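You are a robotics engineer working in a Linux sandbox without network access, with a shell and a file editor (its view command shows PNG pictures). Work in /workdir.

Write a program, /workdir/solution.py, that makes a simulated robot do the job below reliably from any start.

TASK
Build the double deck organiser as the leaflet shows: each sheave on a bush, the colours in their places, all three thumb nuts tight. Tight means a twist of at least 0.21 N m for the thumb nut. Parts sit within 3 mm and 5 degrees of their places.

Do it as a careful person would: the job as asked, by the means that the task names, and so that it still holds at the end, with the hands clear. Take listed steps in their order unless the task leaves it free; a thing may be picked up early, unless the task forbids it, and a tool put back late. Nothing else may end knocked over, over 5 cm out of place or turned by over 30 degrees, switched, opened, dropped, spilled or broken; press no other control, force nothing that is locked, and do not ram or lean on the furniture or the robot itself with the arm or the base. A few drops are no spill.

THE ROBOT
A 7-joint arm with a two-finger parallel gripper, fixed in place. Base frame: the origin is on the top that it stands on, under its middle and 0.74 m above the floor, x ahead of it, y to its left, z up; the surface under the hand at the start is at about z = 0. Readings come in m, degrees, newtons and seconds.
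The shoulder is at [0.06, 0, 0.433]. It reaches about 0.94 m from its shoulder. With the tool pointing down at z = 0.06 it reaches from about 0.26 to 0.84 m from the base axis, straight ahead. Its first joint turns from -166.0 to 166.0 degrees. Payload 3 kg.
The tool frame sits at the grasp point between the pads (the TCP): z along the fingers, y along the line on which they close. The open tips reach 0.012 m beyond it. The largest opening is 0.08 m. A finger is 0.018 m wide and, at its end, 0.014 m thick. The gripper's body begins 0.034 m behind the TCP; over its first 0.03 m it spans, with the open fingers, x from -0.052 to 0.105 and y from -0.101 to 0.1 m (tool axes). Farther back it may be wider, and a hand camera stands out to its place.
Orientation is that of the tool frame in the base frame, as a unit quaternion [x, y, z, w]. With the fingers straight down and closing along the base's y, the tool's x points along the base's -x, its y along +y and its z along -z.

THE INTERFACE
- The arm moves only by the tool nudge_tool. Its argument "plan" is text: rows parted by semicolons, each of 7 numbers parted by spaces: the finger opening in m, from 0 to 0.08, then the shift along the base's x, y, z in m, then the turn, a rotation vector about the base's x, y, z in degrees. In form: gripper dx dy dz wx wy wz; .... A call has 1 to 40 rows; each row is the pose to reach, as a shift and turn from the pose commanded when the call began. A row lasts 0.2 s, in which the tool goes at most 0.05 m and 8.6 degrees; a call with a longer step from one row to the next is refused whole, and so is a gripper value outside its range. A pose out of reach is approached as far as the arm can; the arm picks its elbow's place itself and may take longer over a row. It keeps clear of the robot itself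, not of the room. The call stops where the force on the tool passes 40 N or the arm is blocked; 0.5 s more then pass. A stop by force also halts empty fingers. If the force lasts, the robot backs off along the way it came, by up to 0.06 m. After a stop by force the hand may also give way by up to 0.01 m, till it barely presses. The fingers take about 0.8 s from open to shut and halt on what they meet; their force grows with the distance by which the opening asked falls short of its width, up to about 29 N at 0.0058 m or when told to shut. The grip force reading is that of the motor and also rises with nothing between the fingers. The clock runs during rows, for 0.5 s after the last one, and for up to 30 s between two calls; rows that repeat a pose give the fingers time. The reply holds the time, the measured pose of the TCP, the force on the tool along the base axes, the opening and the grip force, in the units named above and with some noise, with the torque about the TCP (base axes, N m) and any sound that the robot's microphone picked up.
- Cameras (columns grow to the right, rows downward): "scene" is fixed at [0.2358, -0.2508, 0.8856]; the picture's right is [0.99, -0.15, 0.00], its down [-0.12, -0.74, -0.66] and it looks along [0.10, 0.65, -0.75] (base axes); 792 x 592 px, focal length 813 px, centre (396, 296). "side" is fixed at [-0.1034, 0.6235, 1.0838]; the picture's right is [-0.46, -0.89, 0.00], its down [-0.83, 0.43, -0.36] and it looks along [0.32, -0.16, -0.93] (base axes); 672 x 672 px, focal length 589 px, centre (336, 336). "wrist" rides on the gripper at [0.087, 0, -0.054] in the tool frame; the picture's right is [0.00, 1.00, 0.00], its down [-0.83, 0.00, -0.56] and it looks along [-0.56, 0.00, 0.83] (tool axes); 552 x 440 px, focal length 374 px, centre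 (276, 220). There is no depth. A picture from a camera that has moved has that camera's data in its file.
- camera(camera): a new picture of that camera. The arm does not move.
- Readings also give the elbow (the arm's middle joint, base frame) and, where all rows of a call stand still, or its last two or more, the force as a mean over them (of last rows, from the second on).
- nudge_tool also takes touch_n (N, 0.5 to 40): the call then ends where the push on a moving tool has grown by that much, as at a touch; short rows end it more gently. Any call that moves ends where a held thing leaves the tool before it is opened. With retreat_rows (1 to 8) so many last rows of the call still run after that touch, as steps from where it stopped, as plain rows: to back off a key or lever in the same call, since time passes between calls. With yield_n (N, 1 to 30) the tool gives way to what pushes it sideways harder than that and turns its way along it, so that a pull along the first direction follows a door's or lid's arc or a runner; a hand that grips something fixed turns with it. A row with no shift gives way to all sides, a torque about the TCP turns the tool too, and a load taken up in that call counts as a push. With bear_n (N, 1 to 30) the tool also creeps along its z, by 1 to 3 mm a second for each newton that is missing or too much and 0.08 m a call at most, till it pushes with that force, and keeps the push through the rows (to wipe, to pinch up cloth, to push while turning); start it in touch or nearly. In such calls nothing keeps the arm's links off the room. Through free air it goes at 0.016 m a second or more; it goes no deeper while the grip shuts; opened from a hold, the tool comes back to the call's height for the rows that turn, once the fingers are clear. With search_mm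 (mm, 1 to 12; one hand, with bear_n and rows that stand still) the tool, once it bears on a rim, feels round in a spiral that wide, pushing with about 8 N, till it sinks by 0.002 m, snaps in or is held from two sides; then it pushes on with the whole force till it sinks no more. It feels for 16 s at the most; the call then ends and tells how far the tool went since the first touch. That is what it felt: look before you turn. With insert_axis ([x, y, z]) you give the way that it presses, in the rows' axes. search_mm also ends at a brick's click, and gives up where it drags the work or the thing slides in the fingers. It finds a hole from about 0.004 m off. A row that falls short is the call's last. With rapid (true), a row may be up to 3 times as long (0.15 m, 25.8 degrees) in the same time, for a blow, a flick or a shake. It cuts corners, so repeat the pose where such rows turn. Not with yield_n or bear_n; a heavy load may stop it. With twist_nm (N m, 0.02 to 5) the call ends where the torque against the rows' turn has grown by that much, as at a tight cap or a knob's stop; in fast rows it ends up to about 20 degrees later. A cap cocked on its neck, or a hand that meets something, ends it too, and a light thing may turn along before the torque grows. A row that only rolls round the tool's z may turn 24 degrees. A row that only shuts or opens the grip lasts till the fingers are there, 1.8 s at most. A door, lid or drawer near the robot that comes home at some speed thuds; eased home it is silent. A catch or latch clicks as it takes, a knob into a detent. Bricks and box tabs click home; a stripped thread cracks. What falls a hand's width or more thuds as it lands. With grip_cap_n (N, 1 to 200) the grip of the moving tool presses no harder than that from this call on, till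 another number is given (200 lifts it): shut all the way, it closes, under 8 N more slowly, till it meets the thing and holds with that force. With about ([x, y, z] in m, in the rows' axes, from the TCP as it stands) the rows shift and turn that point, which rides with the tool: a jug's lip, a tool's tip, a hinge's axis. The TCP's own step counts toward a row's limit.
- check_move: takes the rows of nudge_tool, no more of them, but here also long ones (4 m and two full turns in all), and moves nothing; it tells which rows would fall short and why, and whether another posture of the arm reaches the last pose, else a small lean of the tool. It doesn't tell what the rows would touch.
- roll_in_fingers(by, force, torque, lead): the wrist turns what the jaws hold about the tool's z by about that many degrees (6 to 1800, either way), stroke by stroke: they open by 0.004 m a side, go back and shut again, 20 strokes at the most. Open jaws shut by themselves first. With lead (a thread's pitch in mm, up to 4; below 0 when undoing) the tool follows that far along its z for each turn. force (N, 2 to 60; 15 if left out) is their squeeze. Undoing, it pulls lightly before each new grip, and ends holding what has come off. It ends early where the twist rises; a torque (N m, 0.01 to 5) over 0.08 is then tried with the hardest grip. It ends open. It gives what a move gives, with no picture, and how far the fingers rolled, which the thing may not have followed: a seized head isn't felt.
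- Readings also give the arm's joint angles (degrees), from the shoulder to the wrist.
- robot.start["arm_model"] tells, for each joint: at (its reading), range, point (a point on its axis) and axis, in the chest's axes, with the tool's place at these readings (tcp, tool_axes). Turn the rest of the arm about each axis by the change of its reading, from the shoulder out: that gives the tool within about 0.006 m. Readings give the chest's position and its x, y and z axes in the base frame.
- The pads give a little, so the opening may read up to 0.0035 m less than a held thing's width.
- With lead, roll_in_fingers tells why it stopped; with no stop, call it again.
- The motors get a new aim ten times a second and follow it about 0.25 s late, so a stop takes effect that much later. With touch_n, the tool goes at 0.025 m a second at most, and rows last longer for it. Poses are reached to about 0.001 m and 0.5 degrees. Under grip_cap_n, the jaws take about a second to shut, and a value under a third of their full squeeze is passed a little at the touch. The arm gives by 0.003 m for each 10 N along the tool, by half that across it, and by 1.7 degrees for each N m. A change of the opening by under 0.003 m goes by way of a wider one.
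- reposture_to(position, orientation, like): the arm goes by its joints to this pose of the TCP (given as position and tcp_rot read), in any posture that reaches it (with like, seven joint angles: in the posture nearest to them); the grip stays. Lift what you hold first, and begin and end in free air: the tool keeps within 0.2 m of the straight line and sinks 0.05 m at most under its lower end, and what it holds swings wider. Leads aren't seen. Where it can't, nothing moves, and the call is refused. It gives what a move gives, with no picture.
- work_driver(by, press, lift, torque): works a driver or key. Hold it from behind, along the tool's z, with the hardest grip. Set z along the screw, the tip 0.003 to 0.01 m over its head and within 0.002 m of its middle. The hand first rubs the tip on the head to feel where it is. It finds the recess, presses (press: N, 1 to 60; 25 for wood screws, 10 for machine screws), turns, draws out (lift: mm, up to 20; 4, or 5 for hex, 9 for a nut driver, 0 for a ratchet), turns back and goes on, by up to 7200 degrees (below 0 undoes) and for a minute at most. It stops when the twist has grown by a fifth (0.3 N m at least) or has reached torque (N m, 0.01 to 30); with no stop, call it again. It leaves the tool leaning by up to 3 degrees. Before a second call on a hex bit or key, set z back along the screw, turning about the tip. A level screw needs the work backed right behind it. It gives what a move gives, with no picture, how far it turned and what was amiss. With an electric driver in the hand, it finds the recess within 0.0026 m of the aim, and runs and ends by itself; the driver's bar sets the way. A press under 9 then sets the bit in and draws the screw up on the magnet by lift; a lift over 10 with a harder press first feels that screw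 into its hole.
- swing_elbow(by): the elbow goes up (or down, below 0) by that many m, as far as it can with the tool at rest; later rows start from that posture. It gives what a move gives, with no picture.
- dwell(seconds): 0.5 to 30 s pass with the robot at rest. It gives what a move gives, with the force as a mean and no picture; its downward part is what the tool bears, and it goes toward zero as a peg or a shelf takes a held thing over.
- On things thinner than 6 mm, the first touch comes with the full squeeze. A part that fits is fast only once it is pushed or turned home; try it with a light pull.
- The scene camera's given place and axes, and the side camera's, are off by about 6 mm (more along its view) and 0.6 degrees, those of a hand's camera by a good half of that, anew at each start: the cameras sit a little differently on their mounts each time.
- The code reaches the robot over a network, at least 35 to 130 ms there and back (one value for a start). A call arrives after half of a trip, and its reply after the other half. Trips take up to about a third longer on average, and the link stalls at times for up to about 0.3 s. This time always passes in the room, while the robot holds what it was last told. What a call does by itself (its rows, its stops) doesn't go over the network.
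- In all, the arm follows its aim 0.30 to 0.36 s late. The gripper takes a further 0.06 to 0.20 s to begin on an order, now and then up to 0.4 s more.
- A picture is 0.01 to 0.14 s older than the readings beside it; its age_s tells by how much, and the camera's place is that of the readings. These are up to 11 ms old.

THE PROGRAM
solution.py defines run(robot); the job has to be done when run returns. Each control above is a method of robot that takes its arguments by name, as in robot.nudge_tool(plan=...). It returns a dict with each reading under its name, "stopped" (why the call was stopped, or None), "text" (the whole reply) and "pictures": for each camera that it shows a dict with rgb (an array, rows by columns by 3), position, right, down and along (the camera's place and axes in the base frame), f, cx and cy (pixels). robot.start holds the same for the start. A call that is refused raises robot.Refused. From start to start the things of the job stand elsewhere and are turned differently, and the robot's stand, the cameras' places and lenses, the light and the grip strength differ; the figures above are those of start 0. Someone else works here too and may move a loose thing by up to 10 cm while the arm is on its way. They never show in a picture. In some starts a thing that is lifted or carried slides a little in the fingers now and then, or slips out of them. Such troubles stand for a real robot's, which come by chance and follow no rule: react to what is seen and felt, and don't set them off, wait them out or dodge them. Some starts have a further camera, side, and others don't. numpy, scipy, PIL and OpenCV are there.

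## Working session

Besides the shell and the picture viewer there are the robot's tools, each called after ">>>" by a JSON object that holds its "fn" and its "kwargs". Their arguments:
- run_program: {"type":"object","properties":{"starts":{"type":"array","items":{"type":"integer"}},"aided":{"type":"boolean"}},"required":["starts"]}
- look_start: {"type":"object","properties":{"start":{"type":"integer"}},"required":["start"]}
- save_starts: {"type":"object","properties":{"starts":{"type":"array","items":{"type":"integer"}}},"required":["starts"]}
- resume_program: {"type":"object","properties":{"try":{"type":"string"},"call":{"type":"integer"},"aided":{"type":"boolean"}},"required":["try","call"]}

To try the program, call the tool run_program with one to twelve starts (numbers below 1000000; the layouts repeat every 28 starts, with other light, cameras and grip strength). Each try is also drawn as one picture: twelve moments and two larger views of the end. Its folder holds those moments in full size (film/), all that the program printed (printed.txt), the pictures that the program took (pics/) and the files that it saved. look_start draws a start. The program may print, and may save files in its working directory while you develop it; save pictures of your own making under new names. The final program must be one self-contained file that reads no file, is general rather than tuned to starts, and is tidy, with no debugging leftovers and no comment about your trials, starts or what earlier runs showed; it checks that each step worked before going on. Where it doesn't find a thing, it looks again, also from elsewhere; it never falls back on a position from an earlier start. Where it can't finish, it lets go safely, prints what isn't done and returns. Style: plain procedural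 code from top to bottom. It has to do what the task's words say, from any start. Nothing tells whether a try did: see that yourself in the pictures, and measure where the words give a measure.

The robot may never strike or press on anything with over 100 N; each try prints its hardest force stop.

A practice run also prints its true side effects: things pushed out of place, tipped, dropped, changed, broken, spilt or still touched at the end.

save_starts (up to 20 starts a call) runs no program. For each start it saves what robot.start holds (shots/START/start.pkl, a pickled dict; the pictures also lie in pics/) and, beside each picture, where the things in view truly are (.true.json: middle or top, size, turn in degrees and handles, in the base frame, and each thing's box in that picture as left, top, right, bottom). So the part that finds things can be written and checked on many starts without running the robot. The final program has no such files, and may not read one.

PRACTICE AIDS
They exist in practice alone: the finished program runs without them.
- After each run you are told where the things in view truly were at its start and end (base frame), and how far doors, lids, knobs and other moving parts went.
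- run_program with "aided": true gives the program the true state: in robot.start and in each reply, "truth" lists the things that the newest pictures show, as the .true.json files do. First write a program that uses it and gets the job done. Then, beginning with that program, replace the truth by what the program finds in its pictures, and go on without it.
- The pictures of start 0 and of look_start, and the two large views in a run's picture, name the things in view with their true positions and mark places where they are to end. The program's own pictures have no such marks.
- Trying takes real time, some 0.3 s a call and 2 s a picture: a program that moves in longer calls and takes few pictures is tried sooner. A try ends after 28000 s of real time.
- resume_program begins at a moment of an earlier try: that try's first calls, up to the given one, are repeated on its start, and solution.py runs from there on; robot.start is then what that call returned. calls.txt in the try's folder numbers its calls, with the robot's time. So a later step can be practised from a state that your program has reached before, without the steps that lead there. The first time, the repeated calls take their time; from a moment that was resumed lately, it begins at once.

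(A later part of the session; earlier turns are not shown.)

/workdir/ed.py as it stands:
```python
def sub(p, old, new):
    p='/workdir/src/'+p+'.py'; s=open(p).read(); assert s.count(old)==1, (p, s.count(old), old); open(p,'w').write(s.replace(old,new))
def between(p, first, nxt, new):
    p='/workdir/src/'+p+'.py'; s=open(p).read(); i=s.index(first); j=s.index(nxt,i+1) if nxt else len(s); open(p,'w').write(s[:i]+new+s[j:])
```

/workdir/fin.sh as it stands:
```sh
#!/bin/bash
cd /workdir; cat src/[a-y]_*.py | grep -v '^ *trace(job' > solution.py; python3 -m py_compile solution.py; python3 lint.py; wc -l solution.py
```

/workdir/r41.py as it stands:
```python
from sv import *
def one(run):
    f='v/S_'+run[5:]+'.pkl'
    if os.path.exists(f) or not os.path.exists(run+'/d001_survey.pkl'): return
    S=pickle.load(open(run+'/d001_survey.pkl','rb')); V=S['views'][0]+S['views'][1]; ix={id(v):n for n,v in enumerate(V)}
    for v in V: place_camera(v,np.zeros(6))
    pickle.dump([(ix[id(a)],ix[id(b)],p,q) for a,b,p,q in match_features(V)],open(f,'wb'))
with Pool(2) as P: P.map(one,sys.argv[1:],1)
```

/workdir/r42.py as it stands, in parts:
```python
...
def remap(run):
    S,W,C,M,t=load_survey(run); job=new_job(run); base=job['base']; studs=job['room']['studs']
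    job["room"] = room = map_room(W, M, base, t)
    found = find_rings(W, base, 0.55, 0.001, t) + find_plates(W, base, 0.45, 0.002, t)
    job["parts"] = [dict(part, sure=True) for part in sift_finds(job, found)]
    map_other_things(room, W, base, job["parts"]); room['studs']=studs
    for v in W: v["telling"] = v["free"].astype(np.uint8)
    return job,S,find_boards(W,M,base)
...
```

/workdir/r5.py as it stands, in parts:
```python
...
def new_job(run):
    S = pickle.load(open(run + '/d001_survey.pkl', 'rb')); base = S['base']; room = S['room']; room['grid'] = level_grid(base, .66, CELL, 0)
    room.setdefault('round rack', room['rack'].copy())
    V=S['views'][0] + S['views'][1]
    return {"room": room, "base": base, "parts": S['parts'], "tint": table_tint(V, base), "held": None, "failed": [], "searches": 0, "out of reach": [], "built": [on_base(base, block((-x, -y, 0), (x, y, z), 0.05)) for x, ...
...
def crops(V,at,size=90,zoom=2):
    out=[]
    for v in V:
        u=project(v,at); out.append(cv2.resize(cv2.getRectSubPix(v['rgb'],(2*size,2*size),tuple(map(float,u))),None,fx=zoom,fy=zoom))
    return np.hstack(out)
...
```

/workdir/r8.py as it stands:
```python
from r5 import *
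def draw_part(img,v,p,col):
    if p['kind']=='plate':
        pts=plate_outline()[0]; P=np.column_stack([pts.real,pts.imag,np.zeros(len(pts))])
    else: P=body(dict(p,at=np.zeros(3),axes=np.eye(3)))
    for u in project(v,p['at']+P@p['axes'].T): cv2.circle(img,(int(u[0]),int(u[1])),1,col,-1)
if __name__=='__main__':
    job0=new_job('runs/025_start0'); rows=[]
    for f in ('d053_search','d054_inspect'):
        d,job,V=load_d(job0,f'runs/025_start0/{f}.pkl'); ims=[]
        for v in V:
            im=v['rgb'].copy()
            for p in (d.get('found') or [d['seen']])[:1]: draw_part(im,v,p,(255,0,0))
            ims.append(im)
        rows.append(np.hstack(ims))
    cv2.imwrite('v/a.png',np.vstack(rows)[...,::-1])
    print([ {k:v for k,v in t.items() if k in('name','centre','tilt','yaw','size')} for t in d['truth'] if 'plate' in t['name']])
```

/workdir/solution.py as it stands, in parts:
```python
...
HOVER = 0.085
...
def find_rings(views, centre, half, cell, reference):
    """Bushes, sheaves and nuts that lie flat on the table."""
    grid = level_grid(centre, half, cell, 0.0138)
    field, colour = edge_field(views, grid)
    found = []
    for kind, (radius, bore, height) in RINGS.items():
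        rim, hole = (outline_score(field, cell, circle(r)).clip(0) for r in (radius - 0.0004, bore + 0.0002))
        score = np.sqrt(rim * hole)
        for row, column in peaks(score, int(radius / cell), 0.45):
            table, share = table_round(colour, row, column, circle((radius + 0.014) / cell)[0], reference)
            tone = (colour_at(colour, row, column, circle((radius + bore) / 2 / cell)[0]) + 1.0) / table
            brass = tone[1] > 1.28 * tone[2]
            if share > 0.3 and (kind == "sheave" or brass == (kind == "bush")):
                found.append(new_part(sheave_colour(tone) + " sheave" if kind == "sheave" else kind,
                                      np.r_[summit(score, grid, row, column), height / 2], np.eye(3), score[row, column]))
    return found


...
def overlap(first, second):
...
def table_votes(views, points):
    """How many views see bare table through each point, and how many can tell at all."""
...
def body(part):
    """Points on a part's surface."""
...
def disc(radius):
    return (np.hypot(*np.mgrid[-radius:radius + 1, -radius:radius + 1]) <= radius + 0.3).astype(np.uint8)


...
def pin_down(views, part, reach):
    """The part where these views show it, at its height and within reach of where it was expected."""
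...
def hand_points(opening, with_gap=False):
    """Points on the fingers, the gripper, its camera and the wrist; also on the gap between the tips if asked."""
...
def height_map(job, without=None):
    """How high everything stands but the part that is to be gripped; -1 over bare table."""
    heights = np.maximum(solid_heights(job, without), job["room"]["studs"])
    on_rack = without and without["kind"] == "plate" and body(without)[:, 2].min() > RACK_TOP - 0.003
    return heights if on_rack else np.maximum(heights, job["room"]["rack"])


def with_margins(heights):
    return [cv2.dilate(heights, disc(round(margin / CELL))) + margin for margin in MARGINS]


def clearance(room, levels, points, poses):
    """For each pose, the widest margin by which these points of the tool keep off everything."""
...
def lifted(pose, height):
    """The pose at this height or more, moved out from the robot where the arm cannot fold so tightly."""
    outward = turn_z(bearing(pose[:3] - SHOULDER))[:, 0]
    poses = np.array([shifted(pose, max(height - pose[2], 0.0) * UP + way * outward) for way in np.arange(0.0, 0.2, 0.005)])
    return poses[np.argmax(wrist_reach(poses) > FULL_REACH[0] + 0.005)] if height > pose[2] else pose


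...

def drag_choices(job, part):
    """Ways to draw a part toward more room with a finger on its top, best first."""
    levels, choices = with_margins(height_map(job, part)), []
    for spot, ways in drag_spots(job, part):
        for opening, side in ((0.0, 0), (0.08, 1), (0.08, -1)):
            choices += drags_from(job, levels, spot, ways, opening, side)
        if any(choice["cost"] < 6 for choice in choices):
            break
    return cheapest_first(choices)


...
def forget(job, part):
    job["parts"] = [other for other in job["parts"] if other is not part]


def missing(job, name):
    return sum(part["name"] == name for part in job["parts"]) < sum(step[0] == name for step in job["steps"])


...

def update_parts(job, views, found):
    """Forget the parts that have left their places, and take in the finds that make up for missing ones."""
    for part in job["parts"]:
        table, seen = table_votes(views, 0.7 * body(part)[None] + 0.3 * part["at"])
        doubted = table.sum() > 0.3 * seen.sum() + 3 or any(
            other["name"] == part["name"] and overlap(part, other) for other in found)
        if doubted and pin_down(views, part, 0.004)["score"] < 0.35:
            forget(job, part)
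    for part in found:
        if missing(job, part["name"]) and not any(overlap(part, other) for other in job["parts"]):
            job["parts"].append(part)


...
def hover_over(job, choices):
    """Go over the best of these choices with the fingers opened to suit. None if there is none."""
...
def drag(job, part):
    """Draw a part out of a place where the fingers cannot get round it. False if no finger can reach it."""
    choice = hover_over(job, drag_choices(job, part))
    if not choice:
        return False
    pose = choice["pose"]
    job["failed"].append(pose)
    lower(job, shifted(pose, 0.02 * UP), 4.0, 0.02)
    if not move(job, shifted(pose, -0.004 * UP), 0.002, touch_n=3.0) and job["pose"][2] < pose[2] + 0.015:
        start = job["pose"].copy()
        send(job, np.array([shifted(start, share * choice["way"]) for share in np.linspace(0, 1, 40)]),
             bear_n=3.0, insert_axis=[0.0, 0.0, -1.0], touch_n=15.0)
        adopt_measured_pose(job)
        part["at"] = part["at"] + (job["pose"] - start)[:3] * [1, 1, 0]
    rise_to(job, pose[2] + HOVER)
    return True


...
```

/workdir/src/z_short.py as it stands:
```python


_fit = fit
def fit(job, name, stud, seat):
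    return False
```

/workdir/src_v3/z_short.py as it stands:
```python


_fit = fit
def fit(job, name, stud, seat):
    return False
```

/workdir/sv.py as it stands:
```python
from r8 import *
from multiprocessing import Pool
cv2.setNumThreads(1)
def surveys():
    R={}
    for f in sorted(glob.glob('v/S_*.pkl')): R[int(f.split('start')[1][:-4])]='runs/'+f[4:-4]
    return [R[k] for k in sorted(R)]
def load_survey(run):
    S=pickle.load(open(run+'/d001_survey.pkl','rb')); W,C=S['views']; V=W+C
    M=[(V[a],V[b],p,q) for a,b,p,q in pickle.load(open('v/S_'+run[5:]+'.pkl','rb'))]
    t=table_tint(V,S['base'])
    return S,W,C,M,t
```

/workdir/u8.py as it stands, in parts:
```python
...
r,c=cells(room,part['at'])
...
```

View /workdir/v/a.png

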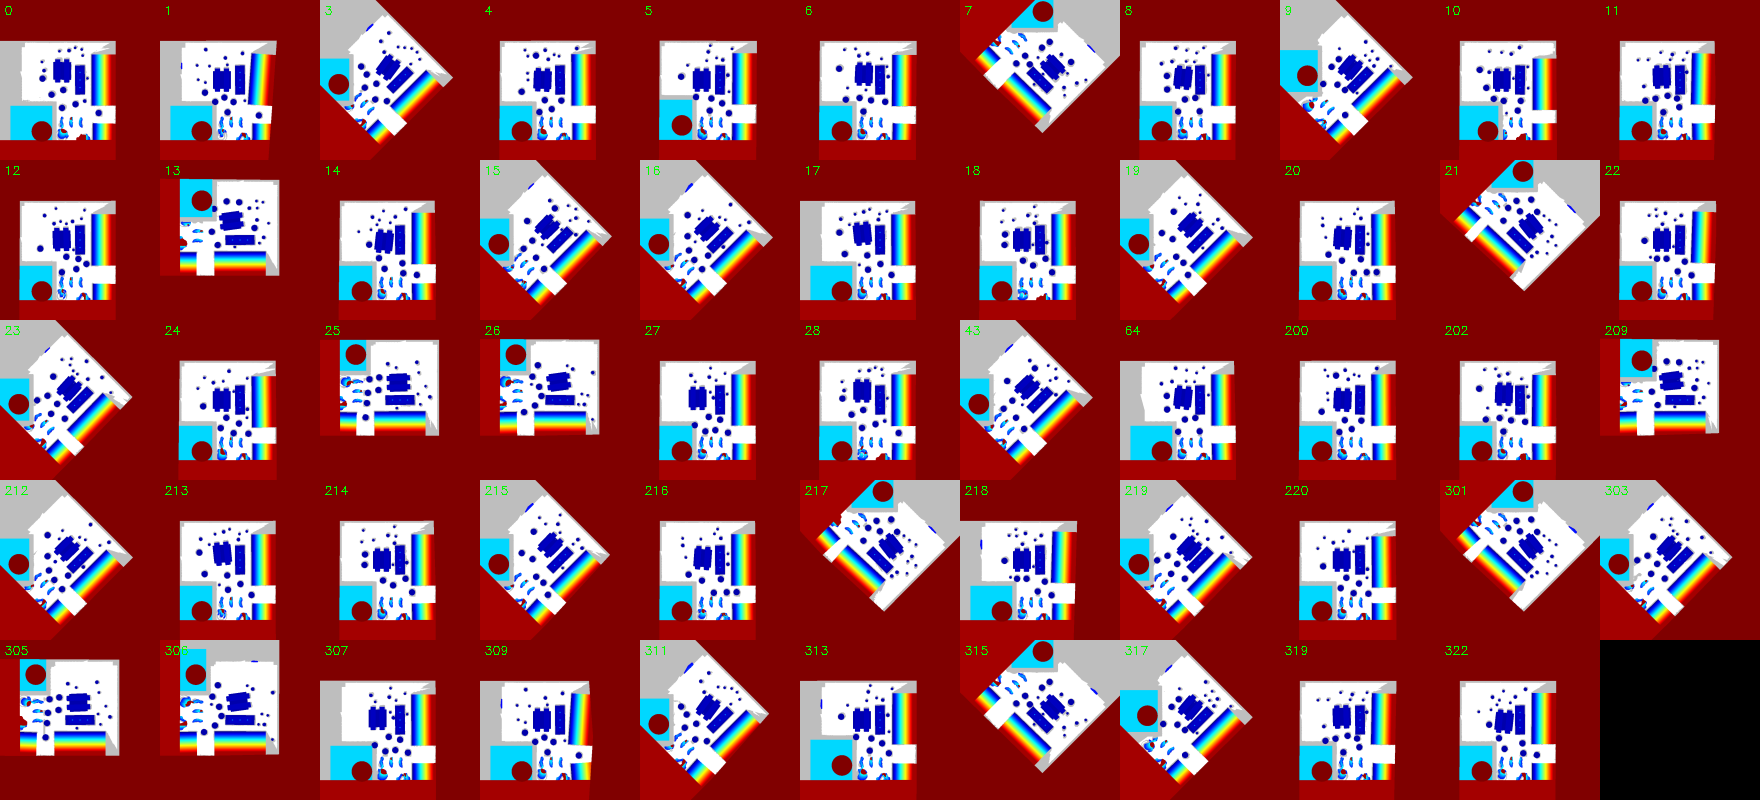

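```bash
cd /workdir; cat > r43.py <<'EOF'
from r42 import *
job,S,B=remap('runs/036_start212')
for p in job['parts']:
    if p['kind'] in('nut',): print(p['name'],p['at'],round(p['score'],2))
W=S['views'][0]; at=np.array([.361,.02,.008]); x=[p for p in job['parts'] if p['kind']=='nut'][-1]['at']
cv2.imwrite('v/a.png',np.vstack([crops(W,a,25,3) for a in (at,x)])[...,::-1])
EOF
python3 r43.py
```

```text
nut [ 0.592 -0.022  0.007] 0.8
nut [0.652 0.327 0.007] 0.7
nut [0.804 0.181 0.007] 0.63
nut [0.36  0.021 0.007] 0.47
```

View /workdir/v/a.png

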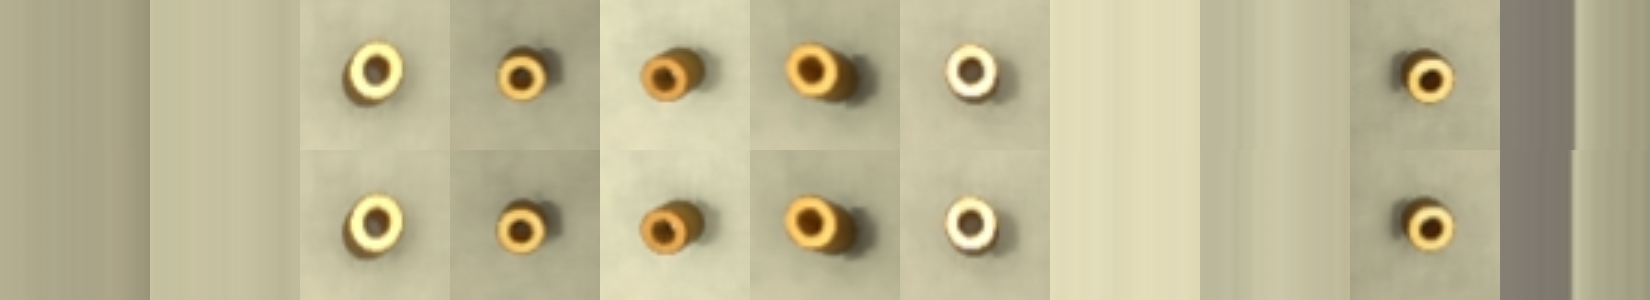

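```bash
cd /workdir; cat > /tmp/e.py <<'EOF'
import sys; sys.path.insert(0,'/workdir')
from ed import *
sub("e_parts",'''            brass = tone[1] > 1.28 * tone[2]
            if share > 0.3 and (kind == "sheave" or brass == (kind == "bush")):
''','''            yellowness = tone[1] / tone[2]
            if share > 0.3 and {"sheave": True, "bush": yellowness > 1.15, "nut": yellowness < 1.35}[kind]:
''')
sub("i_work",'''def missing(job, name):
    return sum(part["name"] == name for part in job["parts"]) < sum(step[0] == name for step in job["steps"])
''','''def surplus(job, name):
    return sum(part["name"] == name for part in job["parts"]) - sum(step[0] == name for step in job["steps"])


def missing(job, name):
    return surplus(job, name) < 0
''')
between("i_work","def update_parts","    for part in found:",'''def update_parts(job, views, found):
    """Forget the parts that have left their places or were mistaken, and take in the finds that make up for missing ones."""
    for part in job["parts"]:
        table, seen = table_votes(views, 0.7 * body(part)[None] + 0.3 * part["at"])
        rivals = [other["name"] for other in found if overlap(part, other)]
        doubted = table.sum() > 0.3 * seen.sum() + 3 or part["name"] in rivals
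        mistaken = surplus(job, part["name"]) > 0 and any(missing(job, name) for name in rivals)
        if mistaken or doubted and pin_down(views, part, 0.004)["score"] < 0.35:
            forget(job, part)
''')
EOF
python3 /tmp/e.py; ./fin.sh; time python3 r42.py 2>&1 | tail; cat src/[a-y]_*.py src/z_dev.py src/z_short.py > solution.py
```

```text
unused top []
long []
words []
2068 solution.py
54
runs/023_start4 boards [0.42 0.39] lack {} extra {} studs 0.012 nogrip [('nut', [0.513, 0.686], 989)]
runs/030_start26 boards [0.42 0.38] lack {} extra {} studs 0.012 nogrip [('bush', [0.693, -0.535], 83)]
runs/036_start200 boards [0.42 0.36] lack {} extra {} studs 0.012 nogrip [('nut', [0.514, 0.685], 1025)]
runs/038_start306 boards [0.42 0.38] lack {} extra {} studs 0.012 nogrip [('bush', [0.693, -0.536], 43)]
real	3m15.349s
user	6m9.299s
sys	0m12.056s
```

>>> {"fn": "run_program", "kwargs": {"starts": [330,332,334,336,338,340,342,344,346,348,349,351], "aided": true}}

```text
start 330: the program ran to its end; ended at 94 s after 63 calls; force stops 0; side effects: none; picture: runs/039_start330/film.png
truly, at the start (base frame, m): axle bush middle [0.131, 0.282, 0.008], turned 108.0 degrees; red sheave middle [0.082, 0.419, 0.007], turned 98.0 degrees; axle bush middle [0.176, 0.677, 0.008], turned 177.0 degrees; white sheave middle [0.47, 0.133, 0.007], turned -54.0 degrees; axle bush middle [0.181, 0.623, 0.008], turned -174.0 degrees; green sheave middle [0.415, 0.246, 0.007], turned 168.0 degrees; middle plate middle [0.188, 0.425, 0.017], turned -90.0 degrees; axle bush middle [0.335, 0.59, 0.008], turned -120.0 degrees; yellow sheave middle [0.264, 0.27, 0.007], turned 95.0 degrees; axle bush middle [0.12, 0.627, 0.008], turned 122.0 degrees; blue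 sheave middle [0.356, 0.165, 0.007], turned -141.0 degrees; axle bush middle [0.321, 0.371, 0.008], turned 15.0 degrees; black sheave middle [0.185, 0.27, 0.007], turned -90.0 degrees; cover plate middle [0.262, 0.425, 0.017], turned -90.0 degrees; thumb nut middle [0.229, 0.556, 0.008], turned -117.0 degrees; thumb nut middle [0.255, 0.645, 0.008], turned 29.0 degrees
truly, at the end (base frame, m): axle bush middle [0.131, 0.282, 0.008], turned 108.0 degrees; red sheave middle [0.082, 0.419, 0.007], turned 98.0 degrees; axle bush middle [0.176, 0.677, 0.008], turned 177.0 degrees; white sheave middle [0.47, 0.133, 0.007], turned -54.0 degrees; axle bush middle [0.181, 0.623, 0.008], turned -174.0 degrees; green sheave middle [0.415, 0.246, 0.007], turned 168.0 degrees; middle plate middle [0.188, 0.425, 0.017], turned -90.0 degrees; axle bush middle [0.335, 0.59, 0.008], turned -120.0 degrees; yellow sheave middle [0.264, 0.27, 0.007], turned 95.0 degrees; axle bush middle [0.12, 0.627, 0.008], turned 122.0 degrees; blue sheave middle [0.356, 0.165, 0.007], turned -141.0 degrees; axle bush middle [0.321, 0.371, 0.008], turned 15.0 degrees; black sheave middle [0.185, 0.27, 0.007], turned -90.0 degrees; cover plate middle [0.262, 0.425, 0.017], turned -90.0 degrees; thumb nut middle [0.229, 0.556, 0.008], turned -117.0 degrees; thumb nut middle [0.255, 0.645, 0.008], turned 29.0 degrees
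not done: bush, bush, bush, red sheave, white sheave, green sheave, middle plate, bush, bush, bush, yellow sheave, blue sheave, black sheave, cover plate, nut, nut, nut

start 332: the program ran to its end; ended at 89 s after 63 calls; force stops 0; side effects: none; picture: runs/039_start332/film.png
truly, at the start (base frame, m): axle bush middle [0.081, 0.609, 0.008], turned 115.0 degrees; red sheave middle [0.216, 0.193, 0.007], turned -78.0 degrees; axle bush middle [0.323, 0.494, 0.008], turned 128.0 degrees; white sheave middle [0.444, 0.147, 0.007], turned 152.0 degrees; axle bush middle [0.432, 0.279, 0.008], turned -18.0 degrees; green sheave middle [0.071, 0.373, 0.007], turned 50.0 degrees; middle plate middle [0.188, 0.425, 0.017], turned -90.0 degrees; axle bush middle [0.237, 0.579, 0.008], turned 39.0 degrees; yellow sheave middle [0.322, 0.151, 0.007], turned -90.0 degrees; axle bush middle [0.027, 0.519, 0.008], turned 34.0 degrees; blue sheave middle [0.366, 0.231, 0.007], turned 0.0 degrees; axle bush middle [0.435, 0.604, 0.008], turned -3.0 degrees; black sheave middle [0.262, 0.278, 0.007], turned -57.0 degrees; cover plate middle [0.262, 0.425, 0.017], turned -90.0 degrees; thumb nut middle [0.155, 0.568, 0.008], turned 26.0 degrees; thumb nut middle [0.284, 0.663, 0.008], turned 89.0 degrees
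truly, at the end (base frame, m): axle bush middle [0.081, 0.609, 0.008], turned 115.0 degrees; red sheave middle [0.216, 0.193, 0.007], turned -78.0 degrees; axle bush middle [0.323, 0.494, 0.008], turned 128.0 degrees; white sheave middle [0.444, 0.147, 0.007], turned 152.0 degrees; axle bush middle [0.432, 0.279, 0.008], turned -18.0 degrees; green sheave middle [0.071, 0.373, 0.007], turned 50.0 degrees; middle plate middle [0.188, 0.425, 0.017], turned -90.0 degrees; axle bush middle [0.237, 0.579, 0.008], turned 39.0 degrees; yellow sheave middle [0.322, 0.151, 0.007], turned -90.0 degrees; axle bush middle [0.027, 0.519, 0.008], turned 34.0 degrees; blue sheave middle [0.366, 0.231, 0.007], turned 0.0 degrees; axle bush middle [0.435, 0.604, 0.008], turned -3.0 degrees; black sheave middle [0.262, 0.278, 0.007], turned -57.0 degrees; cover plate middle [0.262, 0.425, 0.017], turned -90.0 degrees; thumb nut middle [0.155, 0.568, 0.008], turned 26.0 degrees; thumb nut middle [0.284, 0.663, 0.008], turned 89.0 degrees
not done: bush, bush, bush, red sheave, white sheave, green sheave, middle plate, bush, bush, bush, yellow sheave, blue sheave, black sheave, cover plate, nut, nut, nut

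start 334: the program ran to its end; ended at 91 s after 63 calls; force stops 0; side effects: none; picture: runs/039_start334/film.png
truly, at the start (base frame, m): axle bush middle [0.189, -0.246, 0.008], turned 112.0 degrees; red sheave middle [0.253, -0.266, 0.007], turned -172.0 degrees; axle bush middle [0.578, -0.411, 0.008], turned 110.0 degrees; white sheave middle [0.128, -0.475, 0.007], turned 27.0 degrees; axle bush middle [0.605, -0.326, 0.008], turned -148.0 degrees; green sheave middle [0.197, -0.182, 0.007], turned 175.0 degrees; middle plate middle [0.408, -0.188, 0.017], turned -172.0 degrees; axle bush middle [0.694, -0.536, 0.008], turned -99.0 degrees; yellow sheave middle [0.272, -0.342, 0.007], turned -69.0 degrees; axle bush middle [0.484, -0.092, 0.008], turned 120.0 degrees; blue sheave middle [0.218, -0.421, 0.007], turned 101.0 degrees; axle bush middle [0.654, -0.337, 0.008], turned -32.0 degrees; black sheave middle [0.242, -0.088, 0.007], turned -20.0 degrees; cover plate middle [0.419, -0.261, 0.017], turned -172.0 degrees; thumb nut middle [0.529, -0.12, 0.008], turned 169.0 degrees; thumb nut middle [0.626, -0.412, 0.008], turned -113.0 degrees
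truly, at the end (base frame, m): axle bush middle [0.189, -0.246, 0.008], turned 112.0 degrees; red sheave middle [0.253, -0.266, 0.007], turned -172.0 degrees; axle bush middle [0.578, -0.411, 0.008], turned 110.0 degrees; white sheave middle [0.128, -0.475, 0.007], turned 27.0 degrees; axle bush middle [0.605, -0.326, 0.008], turned -148.0 degrees; green sheave middle [0.197, -0.182, 0.007], turned 175.0 degrees; middle plate middle [0.408, -0.188, 0.017], turned -172.0 degrees; axle bush middle [0.694, -0.536, 0.008], turned -99.0 degrees; yellow sheave middle [0.272, -0.342, 0.007], turned -69.0 degrees; axle bush middle [0.484, -0.092, 0.008], turned 120.0 degrees; blue sheave middle [0.218, -0.421, 0.007], turned 101.0 degrees; axle bush middle [0.654, -0.337, 0.008], turned -32.0 degrees; black sheave middle [0.242, -0.088, 0.007], turned -20.0 degrees; cover plate middle [0.419, -0.261, 0.017], turned -172.0 degrees; thumb nut middle [0.529, -0.12, 0.008], turned 169.0 degrees; thumb nut middle [0.626, -0.412, 0.008], turned -113.0 degrees
not done: bush, bush, bush, red sheave, white sheave, green sheave, middle plate, bush, bush, bush, yellow sheave, blue sheave, black sheave, cover plate, nut, nut, nut

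start 336: the program ran to its end; ended at 94 s after 63 calls; force stops 0; side effects: none; picture: runs/039_start336/film.png
truly, at the start (base frame, m): axle bush middle [0.061, 0.574, 0.008], turned 21.0 degrees; red sheave middle [0.236, 0.342, 0.007], turned -104.0 degrees; axle bush middle [0.335, 0.692, 0.008], turned -141.0 degrees; white sheave middle [0.529, 0.153, 0.007], turned 35.0 degrees; axle bush middle [0.436, 0.439, 0.008], turned 156.0 degrees; green sheave middle [0.065, 0.437, 0.007], turned 167.0 degrees; middle plate middle [0.19, 0.501, 0.017], turned -90.0 degrees; axle bush middle [0.39, 0.678, 0.008], turned 3.0 degrees; yellow sheave middle [0.226, 0.195, 0.007], turned -13.0 degrees; axle bush middle [0.205, 0.664, 0.008], turned 20.0 degrees; blue sheave middle [0.337, 0.225, 0.007], turned 124.0 degrees; axle bush middle [0.396, 0.627, 0.008], turned -69.0 degrees; black sheave middle [0.14, 0.304, 0.007], turned -123.0 degrees; cover plate middle [0.264, 0.5, 0.017], turned -90.0 degrees; thumb nut middle [0.284, 0.668, 0.008], turned 70.0 degrees; thumb nut middle [0.413, 0.251, 0.008], turned -103.0 degrees
truly, at the end (base frame, m): axle bush middle [0.061, 0.574, 0.008], turned 21.0 degrees; red sheave middle [0.236, 0.342, 0.007], turned -104.0 degrees; axle bush middle [0.335, 0.692, 0.008], turned -141.0 degrees; white sheave middle [0.529, 0.153, 0.007], turned 35.0 degrees; axle bush middle [0.436, 0.439, 0.008], turned 156.0 degrees; green sheave middle [0.065, 0.437, 0.007], turned 167.0 degrees; middle plate middle [0.19, 0.501, 0.017], turned -90.0 degrees; axle bush middle [0.39, 0.678, 0.008], turned 3.0 degrees; yellow sheave middle [0.226, 0.195, 0.007], turned -13.0 degrees; axle bush middle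 [0.205, 0.664, 0.008], turned 20.0 degrees; blue sheave middle [0.337, 0.225, 0.007], turned 124.0 degrees; axle bush middle [0.396, 0.627, 0.008], turned -69.0 degrees; black sheave middle [0.14, 0.304, 0.007], turned -123.0 degrees; cover plate middle [0.264, 0.5, 0.017], turned -90.0 degrees; thumb nut middle [0.284, 0.668, 0.008], turned 70.0 degrees; thumb nut middle [0.413, 0.251, 0.008], turned -103.0 degrees
not done: bush, bush, bush, red sheave, white sheave, green sheave, middle plate, bush, bush, bush, yellow sheave, blue sheave, black sheave, cover plate, nut, nut, nut

start 338: the program ran to its end; ended at 90 s after 63 calls; force stops 0; side effects: none; picture: runs/039_start338/film.png
truly, at the start (base frame, m): axle bush middle [0.345, 0.163, 0.008], turned 13.0 degrees; red sheave middle [0.418, 0.051, 0.007], turned 73.0 degrees; axle bush middle [0.528, -0.087, 0.008], turned -24.0 degrees; white sheave middle [0.416, -0.055, 0.007], turned -138.0 degrees; axle bush middle [0.734, 0.164, 0.008], turned 90.0 degrees; green sheave middle [0.242, 0.048, 0.007], turned -136.0 degrees; middle plate middle [0.484, 0.218, 0.017], turned -131.0 degrees; axle bush middle [0.673, 0.16, 0.008], turned 26.0 degrees; yellow sheave middle [0.319, 0.089, 0.007], turned -151.0 degrees; axle bush middle [0.656, 0.239, 0.008], turned 22.0 degrees; blue sheave middle [0.395, -0.23, 0.007], turned 38.0 degrees; axle bush middle [0.607, 0.151, 0.008], turned -43.0 degrees; black sheave middle [0.207, 0.138, 0.007], turned 43.0 degrees; cover plate middle [0.539, 0.169, 0.017], turned -131.0 degrees; thumb nut middle [0.651, 0.307, 0.008], turned 138.0 degrees; thumb nut middle [0.538, 0.406, 0.008], turned 151.0 degrees
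truly, at the end (base frame, m): axle bush middle [0.345, 0.163, 0.008], turned 13.0 degrees; red sheave middle [0.418, 0.051, 0.007], turned 73.0 degrees; axle bush middle [0.528, -0.087, 0.008], turned -24.0 degrees; white sheave middle [0.416, -0.055, 0.007], turned -138.0 degrees; axle bush middle [0.734, 0.164, 0.008], turned 90.0 degrees; green sheave middle [0.242, 0.048, 0.007], turned -136.0 degrees; middle plate middle [0.484, 0.218, 0.017], turned -131.0 degrees; axle bush middle [0.673, 0.16, 0.008], turned 26.0 degrees; yellow sheave middle [0.319, 0.089, 0.007], turned -151.0 degrees; axle bush middle [0.656, 0.239, 0.008], turned 22.0 degrees; blue sheave middle [0.395, -0.23, 0.007], turned 38.0 degrees; axle bush middle [0.607, 0.151, 0.008], turned -43.0 degrees; black sheave middle [0.207, 0.138, 0.007], turned 43.0 degrees; cover plate middle [0.539, 0.169, 0.017], turned -131.0 degrees; thumb nut middle [0.651, 0.307, 0.008], turned 138.0 degrees; thumb nut middle [0.538, 0.406, 0.008], turned 151.0 degrees
not done: bush, bush, bush, red sheave, white sheave, green sheave, middle plate, bush, bush, bush, yellow sheave, blue sheave, black sheave, cover plate, nut, nut, nut

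start 340: the program ran to its end; ended at 90 s after 63 calls; force stops 0; side effects: none; picture: runs/039_start340/film.png
truly, at the start (base frame, m): axle bush middle [0.326, 0.633, 0.008], turned -56.0 degrees; red sheave middle [0.386, 0.255, 0.007], turned 141.0 degrees; axle bush middle [0.107, 0.48, 0.008], turned -169.0 degrees; white sheave middle [0.307, 0.184, 0.007], turned 1.0 degrees; axle bush middle [0.086, 0.672, 0.008], turned 142.0 degrees; green sheave middle [0.205, 0.159, 0.007], turned -86.0 degrees; middle plate middle [0.194, 0.427, 0.017], turned -93.0 degrees; axle bush middle [0.11, 0.424, 0.008], turned -47.0 degrees; yellow sheave middle [0.249, 0.258, 0.007], turned -63.0 degrees; axle bush middle [0.109, 0.622, 0.008], turned 114.0 degrees; blue sheave middle [0.058, 0.328, 0.007], turned 128.0 degrees; axle bush middle [0.367, 0.621, 0.008], turned -8.0 degrees; black sheave middle [0.177, 0.626, 0.007], turned -179.0 degrees; cover plate middle [0.268, 0.424, 0.017], turned -93.0 degrees; thumb nut middle [0.252, 0.671, 0.008], turned 52.0 degrees; thumb nut middle [0.277, 0.595, 0.008], turned 142.0 degrees
truly, at the end (base frame, m): axle bush middle [0.326, 0.633, 0.008], turned -56.0 degrees; red sheave middle [0.386, 0.255, 0.007], turned 141.0 degrees; axle bush middle [0.107, 0.48, 0.008], turned -169.0 degrees; white sheave middle [0.307, 0.184, 0.007], turned 1.0 degrees; axle bush middle [0.086, 0.672, 0.008], turned 142.0 degrees; green sheave middle [0.205, 0.159, 0.007], turned -86.0 degrees; middle plate middle [0.194, 0.427, 0.017], turned -93.0 degrees; axle bush middle [0.11, 0.424, 0.008], turned -47.0 degrees; yellow sheave middle [0.249, 0.258, 0.007], turned -63.0 degrees; axle bush middle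 [0.109, 0.622, 0.008], turned 114.0 degrees; blue sheave middle [0.058, 0.328, 0.007], turned 128.0 degrees; axle bush middle [0.367, 0.621, 0.008], turned -8.0 degrees; black sheave middle [0.177, 0.626, 0.007], turned -179.0 degrees; cover plate middle [0.268, 0.424, 0.017], turned -93.0 degrees; thumb nut middle [0.252, 0.671, 0.008], turned 52.0 degrees; thumb nut middle [0.277, 0.595, 0.008], turned 142.0 degrees
not done: bush, bush, bush, red sheave, white sheave, green sheave, middle plate, bush, bush, bush, yellow sheave, blue sheave, black sheave, cover plate, nut, nut, nut

start 342: the program ran to its end; ended at 88 s after 61 calls; force stops 0; side effects: none; picture: runs/039_start342/film.png
truly, at the start (base frame, m): axle bush middle [0.432, 0.535, 0.008], turned -130.0 degrees; red sheave middle [0.206, 0.277, 0.007], turned -77.0 degrees; axle bush middle [0.107, 0.358, 0.008], turned -75.0 degrees; white sheave middle [0.301, 0.257, 0.007], turned -112.0 degrees; axle bush middle [0.259, 0.342, 0.008], turned 44.0 degrees; green sheave middle [0.092, 0.263, 0.007], turned -60.0 degrees; middle plate middle [0.205, 0.475, 0.017], turned -91.0 degrees; axle bush middle [0.081, 0.675, 0.008], turned -147.0 degrees; yellow sheave middle [0.238, 0.165, 0.007], turned -47.0 degrees; axle bush middle [0.387, 0.599, 0.008], turned 68.0 degrees; blue sheave middle [0.417, 0.245, 0.007], turned 164.0 degrees; axle bush middle [0.173, 0.682, 0.008], turned 15.0 degrees; black sheave middle [0.037, 0.518, 0.007], turned 58.0 degrees; cover plate middle [0.279, 0.473, 0.017], turned -91.0 degrees; thumb nut middle [0.201, 0.624, 0.008], turned -48.0 degrees; thumb nut middle [0.442, 0.452, 0.008], turned 110.0 degrees
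truly, at the end (base frame, m): axle bush middle [0.432, 0.535, 0.008], turned -130.0 degrees; red sheave middle [0.206, 0.277, 0.007], turned -77.0 degrees; axle bush middle [0.107, 0.358, 0.008], turned -75.0 degrees; white sheave middle [0.301, 0.257, 0.007], turned -112.0 degrees; axle bush middle [0.259, 0.342, 0.008], turned 44.0 degrees; green sheave middle [0.092, 0.263, 0.007], turned -60.0 degrees; middle plate middle [0.205, 0.475, 0.017], turned -91.0 degrees; axle bush middle [0.081, 0.675, 0.008], turned -147.0 degrees; yellow sheave middle [0.238, 0.165, 0.007], turned -47.0 degrees; axle bush middle [0.387, 0.599, 0.008], turned 68.0 degrees; blue sheave middle [0.417, 0.245, 0.007], turned 164.0 degrees; axle bush middle [0.173, 0.682, 0.008], turned 15.0 degrees; black sheave middle [0.037, 0.518, 0.007], turned 58.0 degrees; cover plate middle [0.279, 0.473, 0.017], turned -91.0 degrees; thumb nut middle [0.201, 0.624, 0.008], turned -48.0 degrees; thumb nut middle [0.442, 0.452, 0.008], turned 110.0 degrees
not done: bush, bush, bush, red sheave, white sheave, green sheave, middle plate, bush, bush, bush, yellow sheave, blue sheave, black sheave, cover plate, nut, nut, nut

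start 344: the program ran to its end; ended at 93 s after 63 calls; force stops 0; side effects: none; picture: runs/039_start344/film.png
truly, at the start (base frame, m): axle bush middle [0.444, 0.465, 0.008], turned 170.0 degrees; red sheave middle [0.25, 0.264, 0.007], turned 129.0 degrees; axle bush middle [0.26, 0.579, 0.008], turned 171.0 degrees; white sheave middle [0.372, 0.166, 0.007], turned 31.0 degrees; axle bush middle [0.329, 0.574, 0.008], turned 12.0 degrees; green sheave middle [0.194, 0.163, 0.007], turned -23.0 degrees; middle plate middle [0.198, 0.448, 0.017], turned -96.0 degrees; axle bush middle [0.405, 0.691, 0.008], turned 126.0 degrees; yellow sheave middle [0.103, 0.347, 0.007], turned 122.0 degrees; axle bush middle [0.264, 0.67, 0.008], turned 125.0 degrees; blue sheave middle [0.336, 0.277, 0.007], turned 22.0 degrees; axle bush middle [0.347, 0.648, 0.008], turned -76.0 degrees; black sheave middle [0.101, 0.458, 0.007], turned -40.0 degrees; cover plate middle [0.271, 0.44, 0.017], turned -96.0 degrees; thumb nut middle [0.143, 0.577, 0.008], turned -86.0 degrees; thumb nut middle [0.056, 0.559, 0.008], turned 67.0 degrees
truly, at the end (base frame, m): axle bush middle [0.444, 0.465, 0.008], turned 170.0 degrees; red sheave middle [0.25, 0.264, 0.007], turned 129.0 degrees; axle bush middle [0.26, 0.579, 0.008], turned 171.0 degrees; white sheave middle [0.372, 0.166, 0.007], turned 31.0 degrees; axle bush middle [0.329, 0.574, 0.008], turned 12.0 degrees; green sheave middle [0.194, 0.163, 0.007], turned -23.0 degrees; middle plate middle [0.198, 0.448, 0.017], turned -96.0 degrees; axle bush middle [0.405, 0.691, 0.008], turned 126.0 degrees; yellow sheave middle [0.103, 0.347, 0.007], turned 122.0 degrees; axle bush middle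 [0.264, 0.67, 0.008], turned 125.0 degrees; blue sheave middle [0.336, 0.277, 0.007], turned 22.0 degrees; axle bush middle [0.347, 0.648, 0.008], turned -76.0 degrees; black sheave middle [0.101, 0.458, 0.007], turned -40.0 degrees; cover plate middle [0.271, 0.44, 0.017], turned -96.0 degrees; thumb nut middle [0.143, 0.577, 0.008], turned -86.0 degrees; thumb nut middle [0.056, 0.559, 0.008], turned 67.0 degrees
not done: bush, bush, bush, red sheave, white sheave, green sheave, middle plate, bush, bush, bush, yellow sheave, blue sheave, black sheave, cover plate, nut, nut, nut

start 346: the program ran to its end; ended at 95 s after 63 calls; force stops 0; side effects: none; picture: runs/039_start346/film.png
truly, at the start (base frame, m): axle bush middle [0.071, 0.66, 0.008], turned -132.0 degrees; red sheave middle [0.191, 0.252, 0.007], turned 32.0 degrees; axle bush middle [0.214, 0.151, 0.008], turned 5.0 degrees; white sheave middle [0.306, 0.172, 0.007], turned 141.0 degrees; axle bush middle [0.392, 0.357, 0.008], turned -22.0 degrees; green sheave middle [0.109, 0.269, 0.007], turned -179.0 degrees; middle plate middle [0.138, 0.425, 0.017], turned -90.0 degrees; axle bush middle [0.389, 0.534, 0.008], turned -47.0 degrees; yellow sheave middle [0.047, 0.36, 0.007], turned -170.0 degrees; axle bush middle [0.27, 0.437, 0.008], turned 100.0 degrees; blue sheave middle [0.331, 0.252, 0.007], turned -11.0 degrees; axle bush middle [0.173, 0.652, 0.008], turned 28.0 degrees; black sheave middle [-0.008, 0.509, 0.007], turned 120.0 degrees; cover plate middle [0.212, 0.425, 0.017], turned -90.0 degrees; thumb nut middle [0.07, 0.489, 0.008], turned 162.0 degrees; thumb nut middle [0.321, 0.694, 0.008], turned 4.0 degrees
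truly, at the end (base frame, m): axle bush middle [0.071, 0.66, 0.008], turned -132.0 degrees; red sheave middle [0.191, 0.252, 0.007], turned 32.0 degrees; axle bush middle [0.214, 0.151, 0.008], turned 5.0 degrees; white sheave middle [0.306, 0.172, 0.007], turned 141.0 degrees; axle bush middle [0.392, 0.357, 0.008], turned -22.0 degrees; green sheave middle [0.109, 0.269, 0.007], turned -179.0 degrees; middle plate middle [0.138, 0.425, 0.017], turned -90.0 degrees; axle bush middle [0.389, 0.534, 0.008], turned -47.0 degrees; yellow sheave middle [0.047, 0.36, 0.007], turned -170.0 degrees; axle bush middle [0.27, 0.437, 0.008], turned 100.0 degrees; blue sheave middle [0.331, 0.252, 0.007], turned -11.0 degrees; axle bush middle [0.173, 0.652, 0.008], turned 28.0 degrees; black sheave middle [-0.008, 0.509, 0.007], turned 120.0 degrees; cover plate middle [0.212, 0.425, 0.017], turned -90.0 degrees; thumb nut middle [0.07, 0.489, 0.008], turned 162.0 degrees; thumb nut middle [0.321, 0.694, 0.008], turned 4.0 degrees
not done: bush, bush, bush, red sheave, white sheave, green sheave, middle plate, bush, bush, bush, yellow sheave, blue sheave, black sheave, cover plate, nut, nut, nut

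start 348: the program ran to its end; ended at 91 s after 63 calls; force stops 0; side effects: none; picture: runs/039_start348/film.png
truly, at the start (base frame, m): axle bush middle [0.321, 0.343, 0.008], turned -148.0 degrees; red sheave middle [0.344, 0.184, 0.007], turned 141.0 degrees; axle bush middle [0.412, 0.671, 0.008], turned 177.0 degrees; white sheave middle [0.361, 0.268, 0.007], turned -5.0 degrees; axle bush middle [0.176, 0.684, 0.008], turned -56.0 degrees; green sheave middle [0.047, 0.353, 0.007], turned -117.0 degrees; middle plate middle [0.187, 0.428, 0.017], turned -88.0 degrees; axle bush middle [0.386, 0.6, 0.008], turned -3.0 degrees; yellow sheave middle [0.225, 0.158, 0.007], turned 65.0 degrees; axle bush middle [0.262, 0.558, 0.008], turned -72.0 degrees; blue sheave middle [0.428, 0.227, 0.007], turned 178.0 degrees; axle bush middle [0.214, 0.577, 0.008], turned 5.0 degrees; black sheave middle [0.262, 0.286, 0.007], turned -99.0 degrees; cover plate middle [0.26, 0.43, 0.017], turned -88.0 degrees; thumb nut middle [0.082, 0.626, 0.008], turned -65.0 degrees; thumb nut middle [0.16, 0.56, 0.008], turned -83.0 degrees
truly, at the end (base frame, m): axle bush middle [0.321, 0.343, 0.008], turned -148.0 degrees; red sheave middle [0.344, 0.184, 0.007], turned 141.0 degrees; axle bush middle [0.412, 0.671, 0.008], turned 177.0 degrees; white sheave middle [0.361, 0.268, 0.007], turned -5.0 degrees; axle bush middle [0.176, 0.684, 0.008], turned -56.0 degrees; green sheave middle [0.047, 0.353, 0.007], turned -117.0 degrees; middle plate middle [0.187, 0.428, 0.017], turned -88.0 degrees; axle bush middle [0.386, 0.6, 0.008], turned -3.0 degrees; yellow sheave middle [0.225, 0.158, 0.007], turned 65.0 degrees; axle bush middle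 [0.262, 0.558, 0.008], turned -72.0 degrees; blue sheave middle [0.428, 0.227, 0.007], turned 178.0 degrees; axle bush middle [0.214, 0.577, 0.008], turned 5.0 degrees; black sheave middle [0.262, 0.286, 0.007], turned -99.0 degrees; cover plate middle [0.26, 0.43, 0.017], turned -88.0 degrees; thumb nut middle [0.082, 0.626, 0.008], turned -65.0 degrees; thumb nut middle [0.16, 0.56, 0.008], turned -83.0 degrees
not done: bush, bush, bush, red sheave, white sheave, green sheave, middle plate, bush, bush, bush, yellow sheave, blue sheave, black sheave, cover plate, nut, nut, nut

start 349: the program ran to its end; ended at 94 s after 63 calls; force stops 0; side effects: none; picture: runs/039_start349/film.png
truly, at the start (base frame, m): axle bush middle [0.535, -0.35, 0.008], turned 24.0 degrees; red sheave middle [0.495, -0.226, 0.007], turned 89.0 degrees; axle bush middle [0.564, -0.013, 0.008], turned 150.0 degrees; white sheave middle [0.191, -0.366, 0.007], turned -148.0 degrees; axle bush middle [0.517, -0.062, 0.008], turned 107.0 degrees; green sheave middle [0.368, -0.013, 0.007], turned -57.0 degrees; middle plate middle [0.299, -0.131, 0.017], turned -173.0 degrees; axle bush middle [0.511, -0.003, 0.008], turned -124.0 degrees; yellow sheave middle [0.142, -0.257, 0.007], turned -166.0 degrees; axle bush middle [0.61, -0.187, 0.008], turned 115.0 degrees; blue sheave middle [0.161, -0.068, 0.007], turned 177.0 degrees; axle bush middle [0.332, -0.382, 0.008], turned -169.0 degrees; black sheave middle [0.265, -0.006, 0.007], turned 72.0 degrees; cover plate middle [0.308, -0.204, 0.017], turned -173.0 degrees; thumb nut middle [0.57, -0.303, 0.008], turned 104.0 degrees; thumb nut middle [0.515, -0.16, 0.008], turned 82.0 degrees
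truly, at the end (base frame, m): axle bush middle [0.535, -0.35, 0.008], turned 24.0 degrees; red sheave middle [0.495, -0.226, 0.007], turned 89.0 degrees; axle bush middle [0.564, -0.013, 0.008], turned 150.0 degrees; white sheave middle [0.191, -0.366, 0.007], turned -148.0 degrees; axle bush middle [0.517, -0.062, 0.008], turned 107.0 degrees; green sheave middle [0.368, -0.013, 0.007], turned -57.0 degrees; middle plate middle [0.299, -0.131, 0.017], turned -173.0 degrees; axle bush middle [0.511, -0.003, 0.008], turned -124.0 degrees; yellow sheave middle [0.142, -0.257, 0.007], turned -166.0 degrees; axle bush middle [0.61, -0.187, 0.008], turned 115.0 degrees; blue sheave middle [0.161, -0.068, 0.007], turned 177.0 degrees; axle bush middle [0.332, -0.382, 0.008], turned -169.0 degrees; black sheave middle [0.265, -0.006, 0.007], turned 72.0 degrees; cover plate middle [0.308, -0.204, 0.017], turned -173.0 degrees; thumb nut middle [0.57, -0.303, 0.008], turned 104.0 degrees; thumb nut middle [0.515, -0.16, 0.008], turned 82.0 degrees
not done: bush, bush, bush, red sheave, white sheave, green sheave, middle plate, bush, bush, bush, yellow sheave, blue sheave, black sheave, cover plate, nut, nut, nut

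start 351: the program ran to its end; ended at 90 s after 63 calls; force stops 0; side effects: none; picture: runs/039_start351/film.png
truly, at the start (base frame, m): axle bush middle [0.802, 0.189, 0.008], turned 85.0 degrees; red sheave middle [0.434, -0.204, 0.007], turned -26.0 degrees; axle bush middle [0.633, 0.319, 0.008], turned 176.0 degrees; white sheave middle [0.367, -0.111, 0.007], turned 128.0 degrees; axle bush middle [0.579, 0.121, 0.008], turned 60.0 degrees; green sheave middle [0.337, 0.029, 0.007], turned 148.0 degrees; middle plate middle [0.433, 0.168, 0.017], turned -135.0 degrees; axle bush middle [0.649, 0.196, 0.008], turned 101.0 degrees; yellow sheave middle [0.266, -0.037, 0.007], turned -122.0 degrees; axle bush middle [0.42, -0.004, 0.008], turned 86.0 degrees; blue sheave middle [0.294, 0.192, 0.007], turned 88.0 degrees; axle bush middle [0.696, 0.291, 0.008], turned -124.0 degrees; black sheave middle [0.523, 0.296, 0.007], turned 88.0 degrees; cover plate middle [0.486, 0.115, 0.017], turned -135.0 degrees; thumb nut middle [0.697, 0.216, 0.008], turned -154.0 degrees; thumb nut middle [0.481, 0.361, 0.008], turned 130.0 degrees
truly, at the end (base frame, m): axle bush middle [0.802, 0.189, 0.008], turned 85.0 degrees; red sheave middle [0.434, -0.204, 0.007], turned -26.0 degrees; axle bush middle [0.633, 0.319, 0.008], turned 176.0 degrees; white sheave middle [0.367, -0.111, 0.007], turned 128.0 degrees; axle bush middle [0.579, 0.121, 0.008], turned 60.0 degrees; green sheave middle [0.337, 0.029, 0.007], turned 148.0 degrees; middle plate middle [0.433, 0.168, 0.017], turned -135.0 degrees; axle bush middle [0.649, 0.196, 0.008], turned 101.0 degrees; yellow sheave middle [0.266, -0.037, 0.007], turned -122.0 degrees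; axle bush middle [0.42, -0.004, 0.008], turned 86.0 degrees; blue sheave middle [0.294, 0.192, 0.007], turned 88.0 degrees; axle bush middle [0.696, 0.291, 0.008], turned -124.0 degrees; black sheave middle [0.523, 0.296, 0.007], turned 88.0 degrees; cover plate middle [0.486, 0.115, 0.017], turned -135.0 degrees; thumb nut middle [0.697, 0.216, 0.008], turned -154.0 degrees; thumb nut middle [0.481, 0.361, 0.008], turned 130.0 degrees
not done: bush, bush, bush, red sheave, white sheave, green sheave, middle plate, bush, bush, bush, yellow sheave, blue sheave, black sheave, cover plate, nut, nut, nut
```

```bash
cd /workdir; ./fin.sh; python3 r40.py runs/039_* | cut -c1-200; python3 r41.py runs/039_*
```

```text
unused top []
long []
words []
2068 solution.py
runs/039_start330 views [11, 7] sup 1011 lack {} extra {} off [] studs [0.012 0.012 0.012] nogrip []
runs/039_start332 views [11, 7] sup 1004 lack {} extra {} off [] studs [0.012 0.012 0.012] nogrip []
runs/039_start334 views [11, 7] sup 994 lack {} extra {} off [] studs [0.012 0.012 0.012] nogrip [('bush', [0.693, -0.536], 9)]
runs/039_start336 views [11, 7] sup 987 lack {} extra {} off [] studs [0.012 0.012 0.012] nogrip []
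runs/039_start338 views [11, 7] sup 1010 lack {} extra {} off [] studs [0.012 0.012 0.012] nogrip []
runs/039_start340 views [11, 7] sup 1007 lack {} extra {} off [] studs [0.012 0.012 0.012] nogrip [('nut', [0.512, 0.685], 1126)]
runs/039_start342 views [10, 7] sup 949 lack {} extra {} off [] studs [0.012 0.012 0.012] nogrip []
runs/039_start344 views [11, 7] sup 1003 lack {} extra {} off [] studs [0.012 0.012 0.012] nogrip []
runs/039_start346 views [11, 7] sup 1010 lack {} extra {} off [] studs [0.012 0.012 0.012] nogrip []
runs/039_start348 views [11, 7] sup 1018 lack {} extra {} off [] studs [0.012 0.012 0.012] nogrip []
runs/039_start349 views [11, 7] sup 984 lack {} extra {} off [] studs [0.012 0.012 0.012] nogrip []
runs/039_start351 views [11, 7] sup 981 lack {} extra {} off [] studs [0.012 0.012 0.012] nogrip []
```

```bash
cd /workdir; cat > /tmp/e.py <<'EOF'
import sys; sys.path.insert(0,'/workdir')
from ed import *
sub("h_plan",'''def drag_choices(job, part):
    """Ways to draw a part toward more room with a finger on its top, best first."""
    levels, choices = with_margins(height_map(job, part)), []
''','''def drag_choices(job, part, slack=0):
    """Ways to draw a part toward more room with a finger on its top, best first. Things count as slack cells smaller."""
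    levels, choices = with_margins(cv2.erode(height_map(job, part), disc(slack))), []
''')
sub("i_work",'''    choice = hover_over(job, drag_choices(job, part))
''','''    choice = hover_over(job, drag_choices(job, part)) or hover_over(job, drag_choices(job, part, slack=1))
''')
EOF
python3 /tmp/e.py; ./fin.sh; cat > r44.py <<'EOF'
from sv import *
job=new_job('runs/039_start334'); p=min(job['parts'],key=lambda p:p['at'][1])
L=with_margins(height_map(job))
for s in (0,1):
    t=time.time(); C=drag_choices(job,p,s); c=C[0]
    print(s,len(C),round(time.time()-t),c, clearance(job['room'],L,hand_points(c['opening']),lifted(c['pose'],c['pose'][2]+HOVER)[None]))
EOF
python3 r44.py; rm -rf src_v4; cp -r src src_v4; cp solution.py v/final_040.py
```

```text
unused top []
long []
words []
2068 solution.py
0 9 6 {'cost': np.float64(20.979716991261647), 'pose': array([  0.687,  -0.558,   0.066,   0.   , -54.   ,   0.   ]), 'opening': 0.08, 'way': array([-0.   ,  0.048,  0.   ])} [0.004]
1 110 6 {'cost': np.float64(8.31305032459498), 'pose': array([  0.687,  -0.558,   0.066,   0.   , -54.   ,   0.   ]), 'opening': 0.08, 'way': array([-0.   ,  0.048,  0.   ])} [0.004]
```

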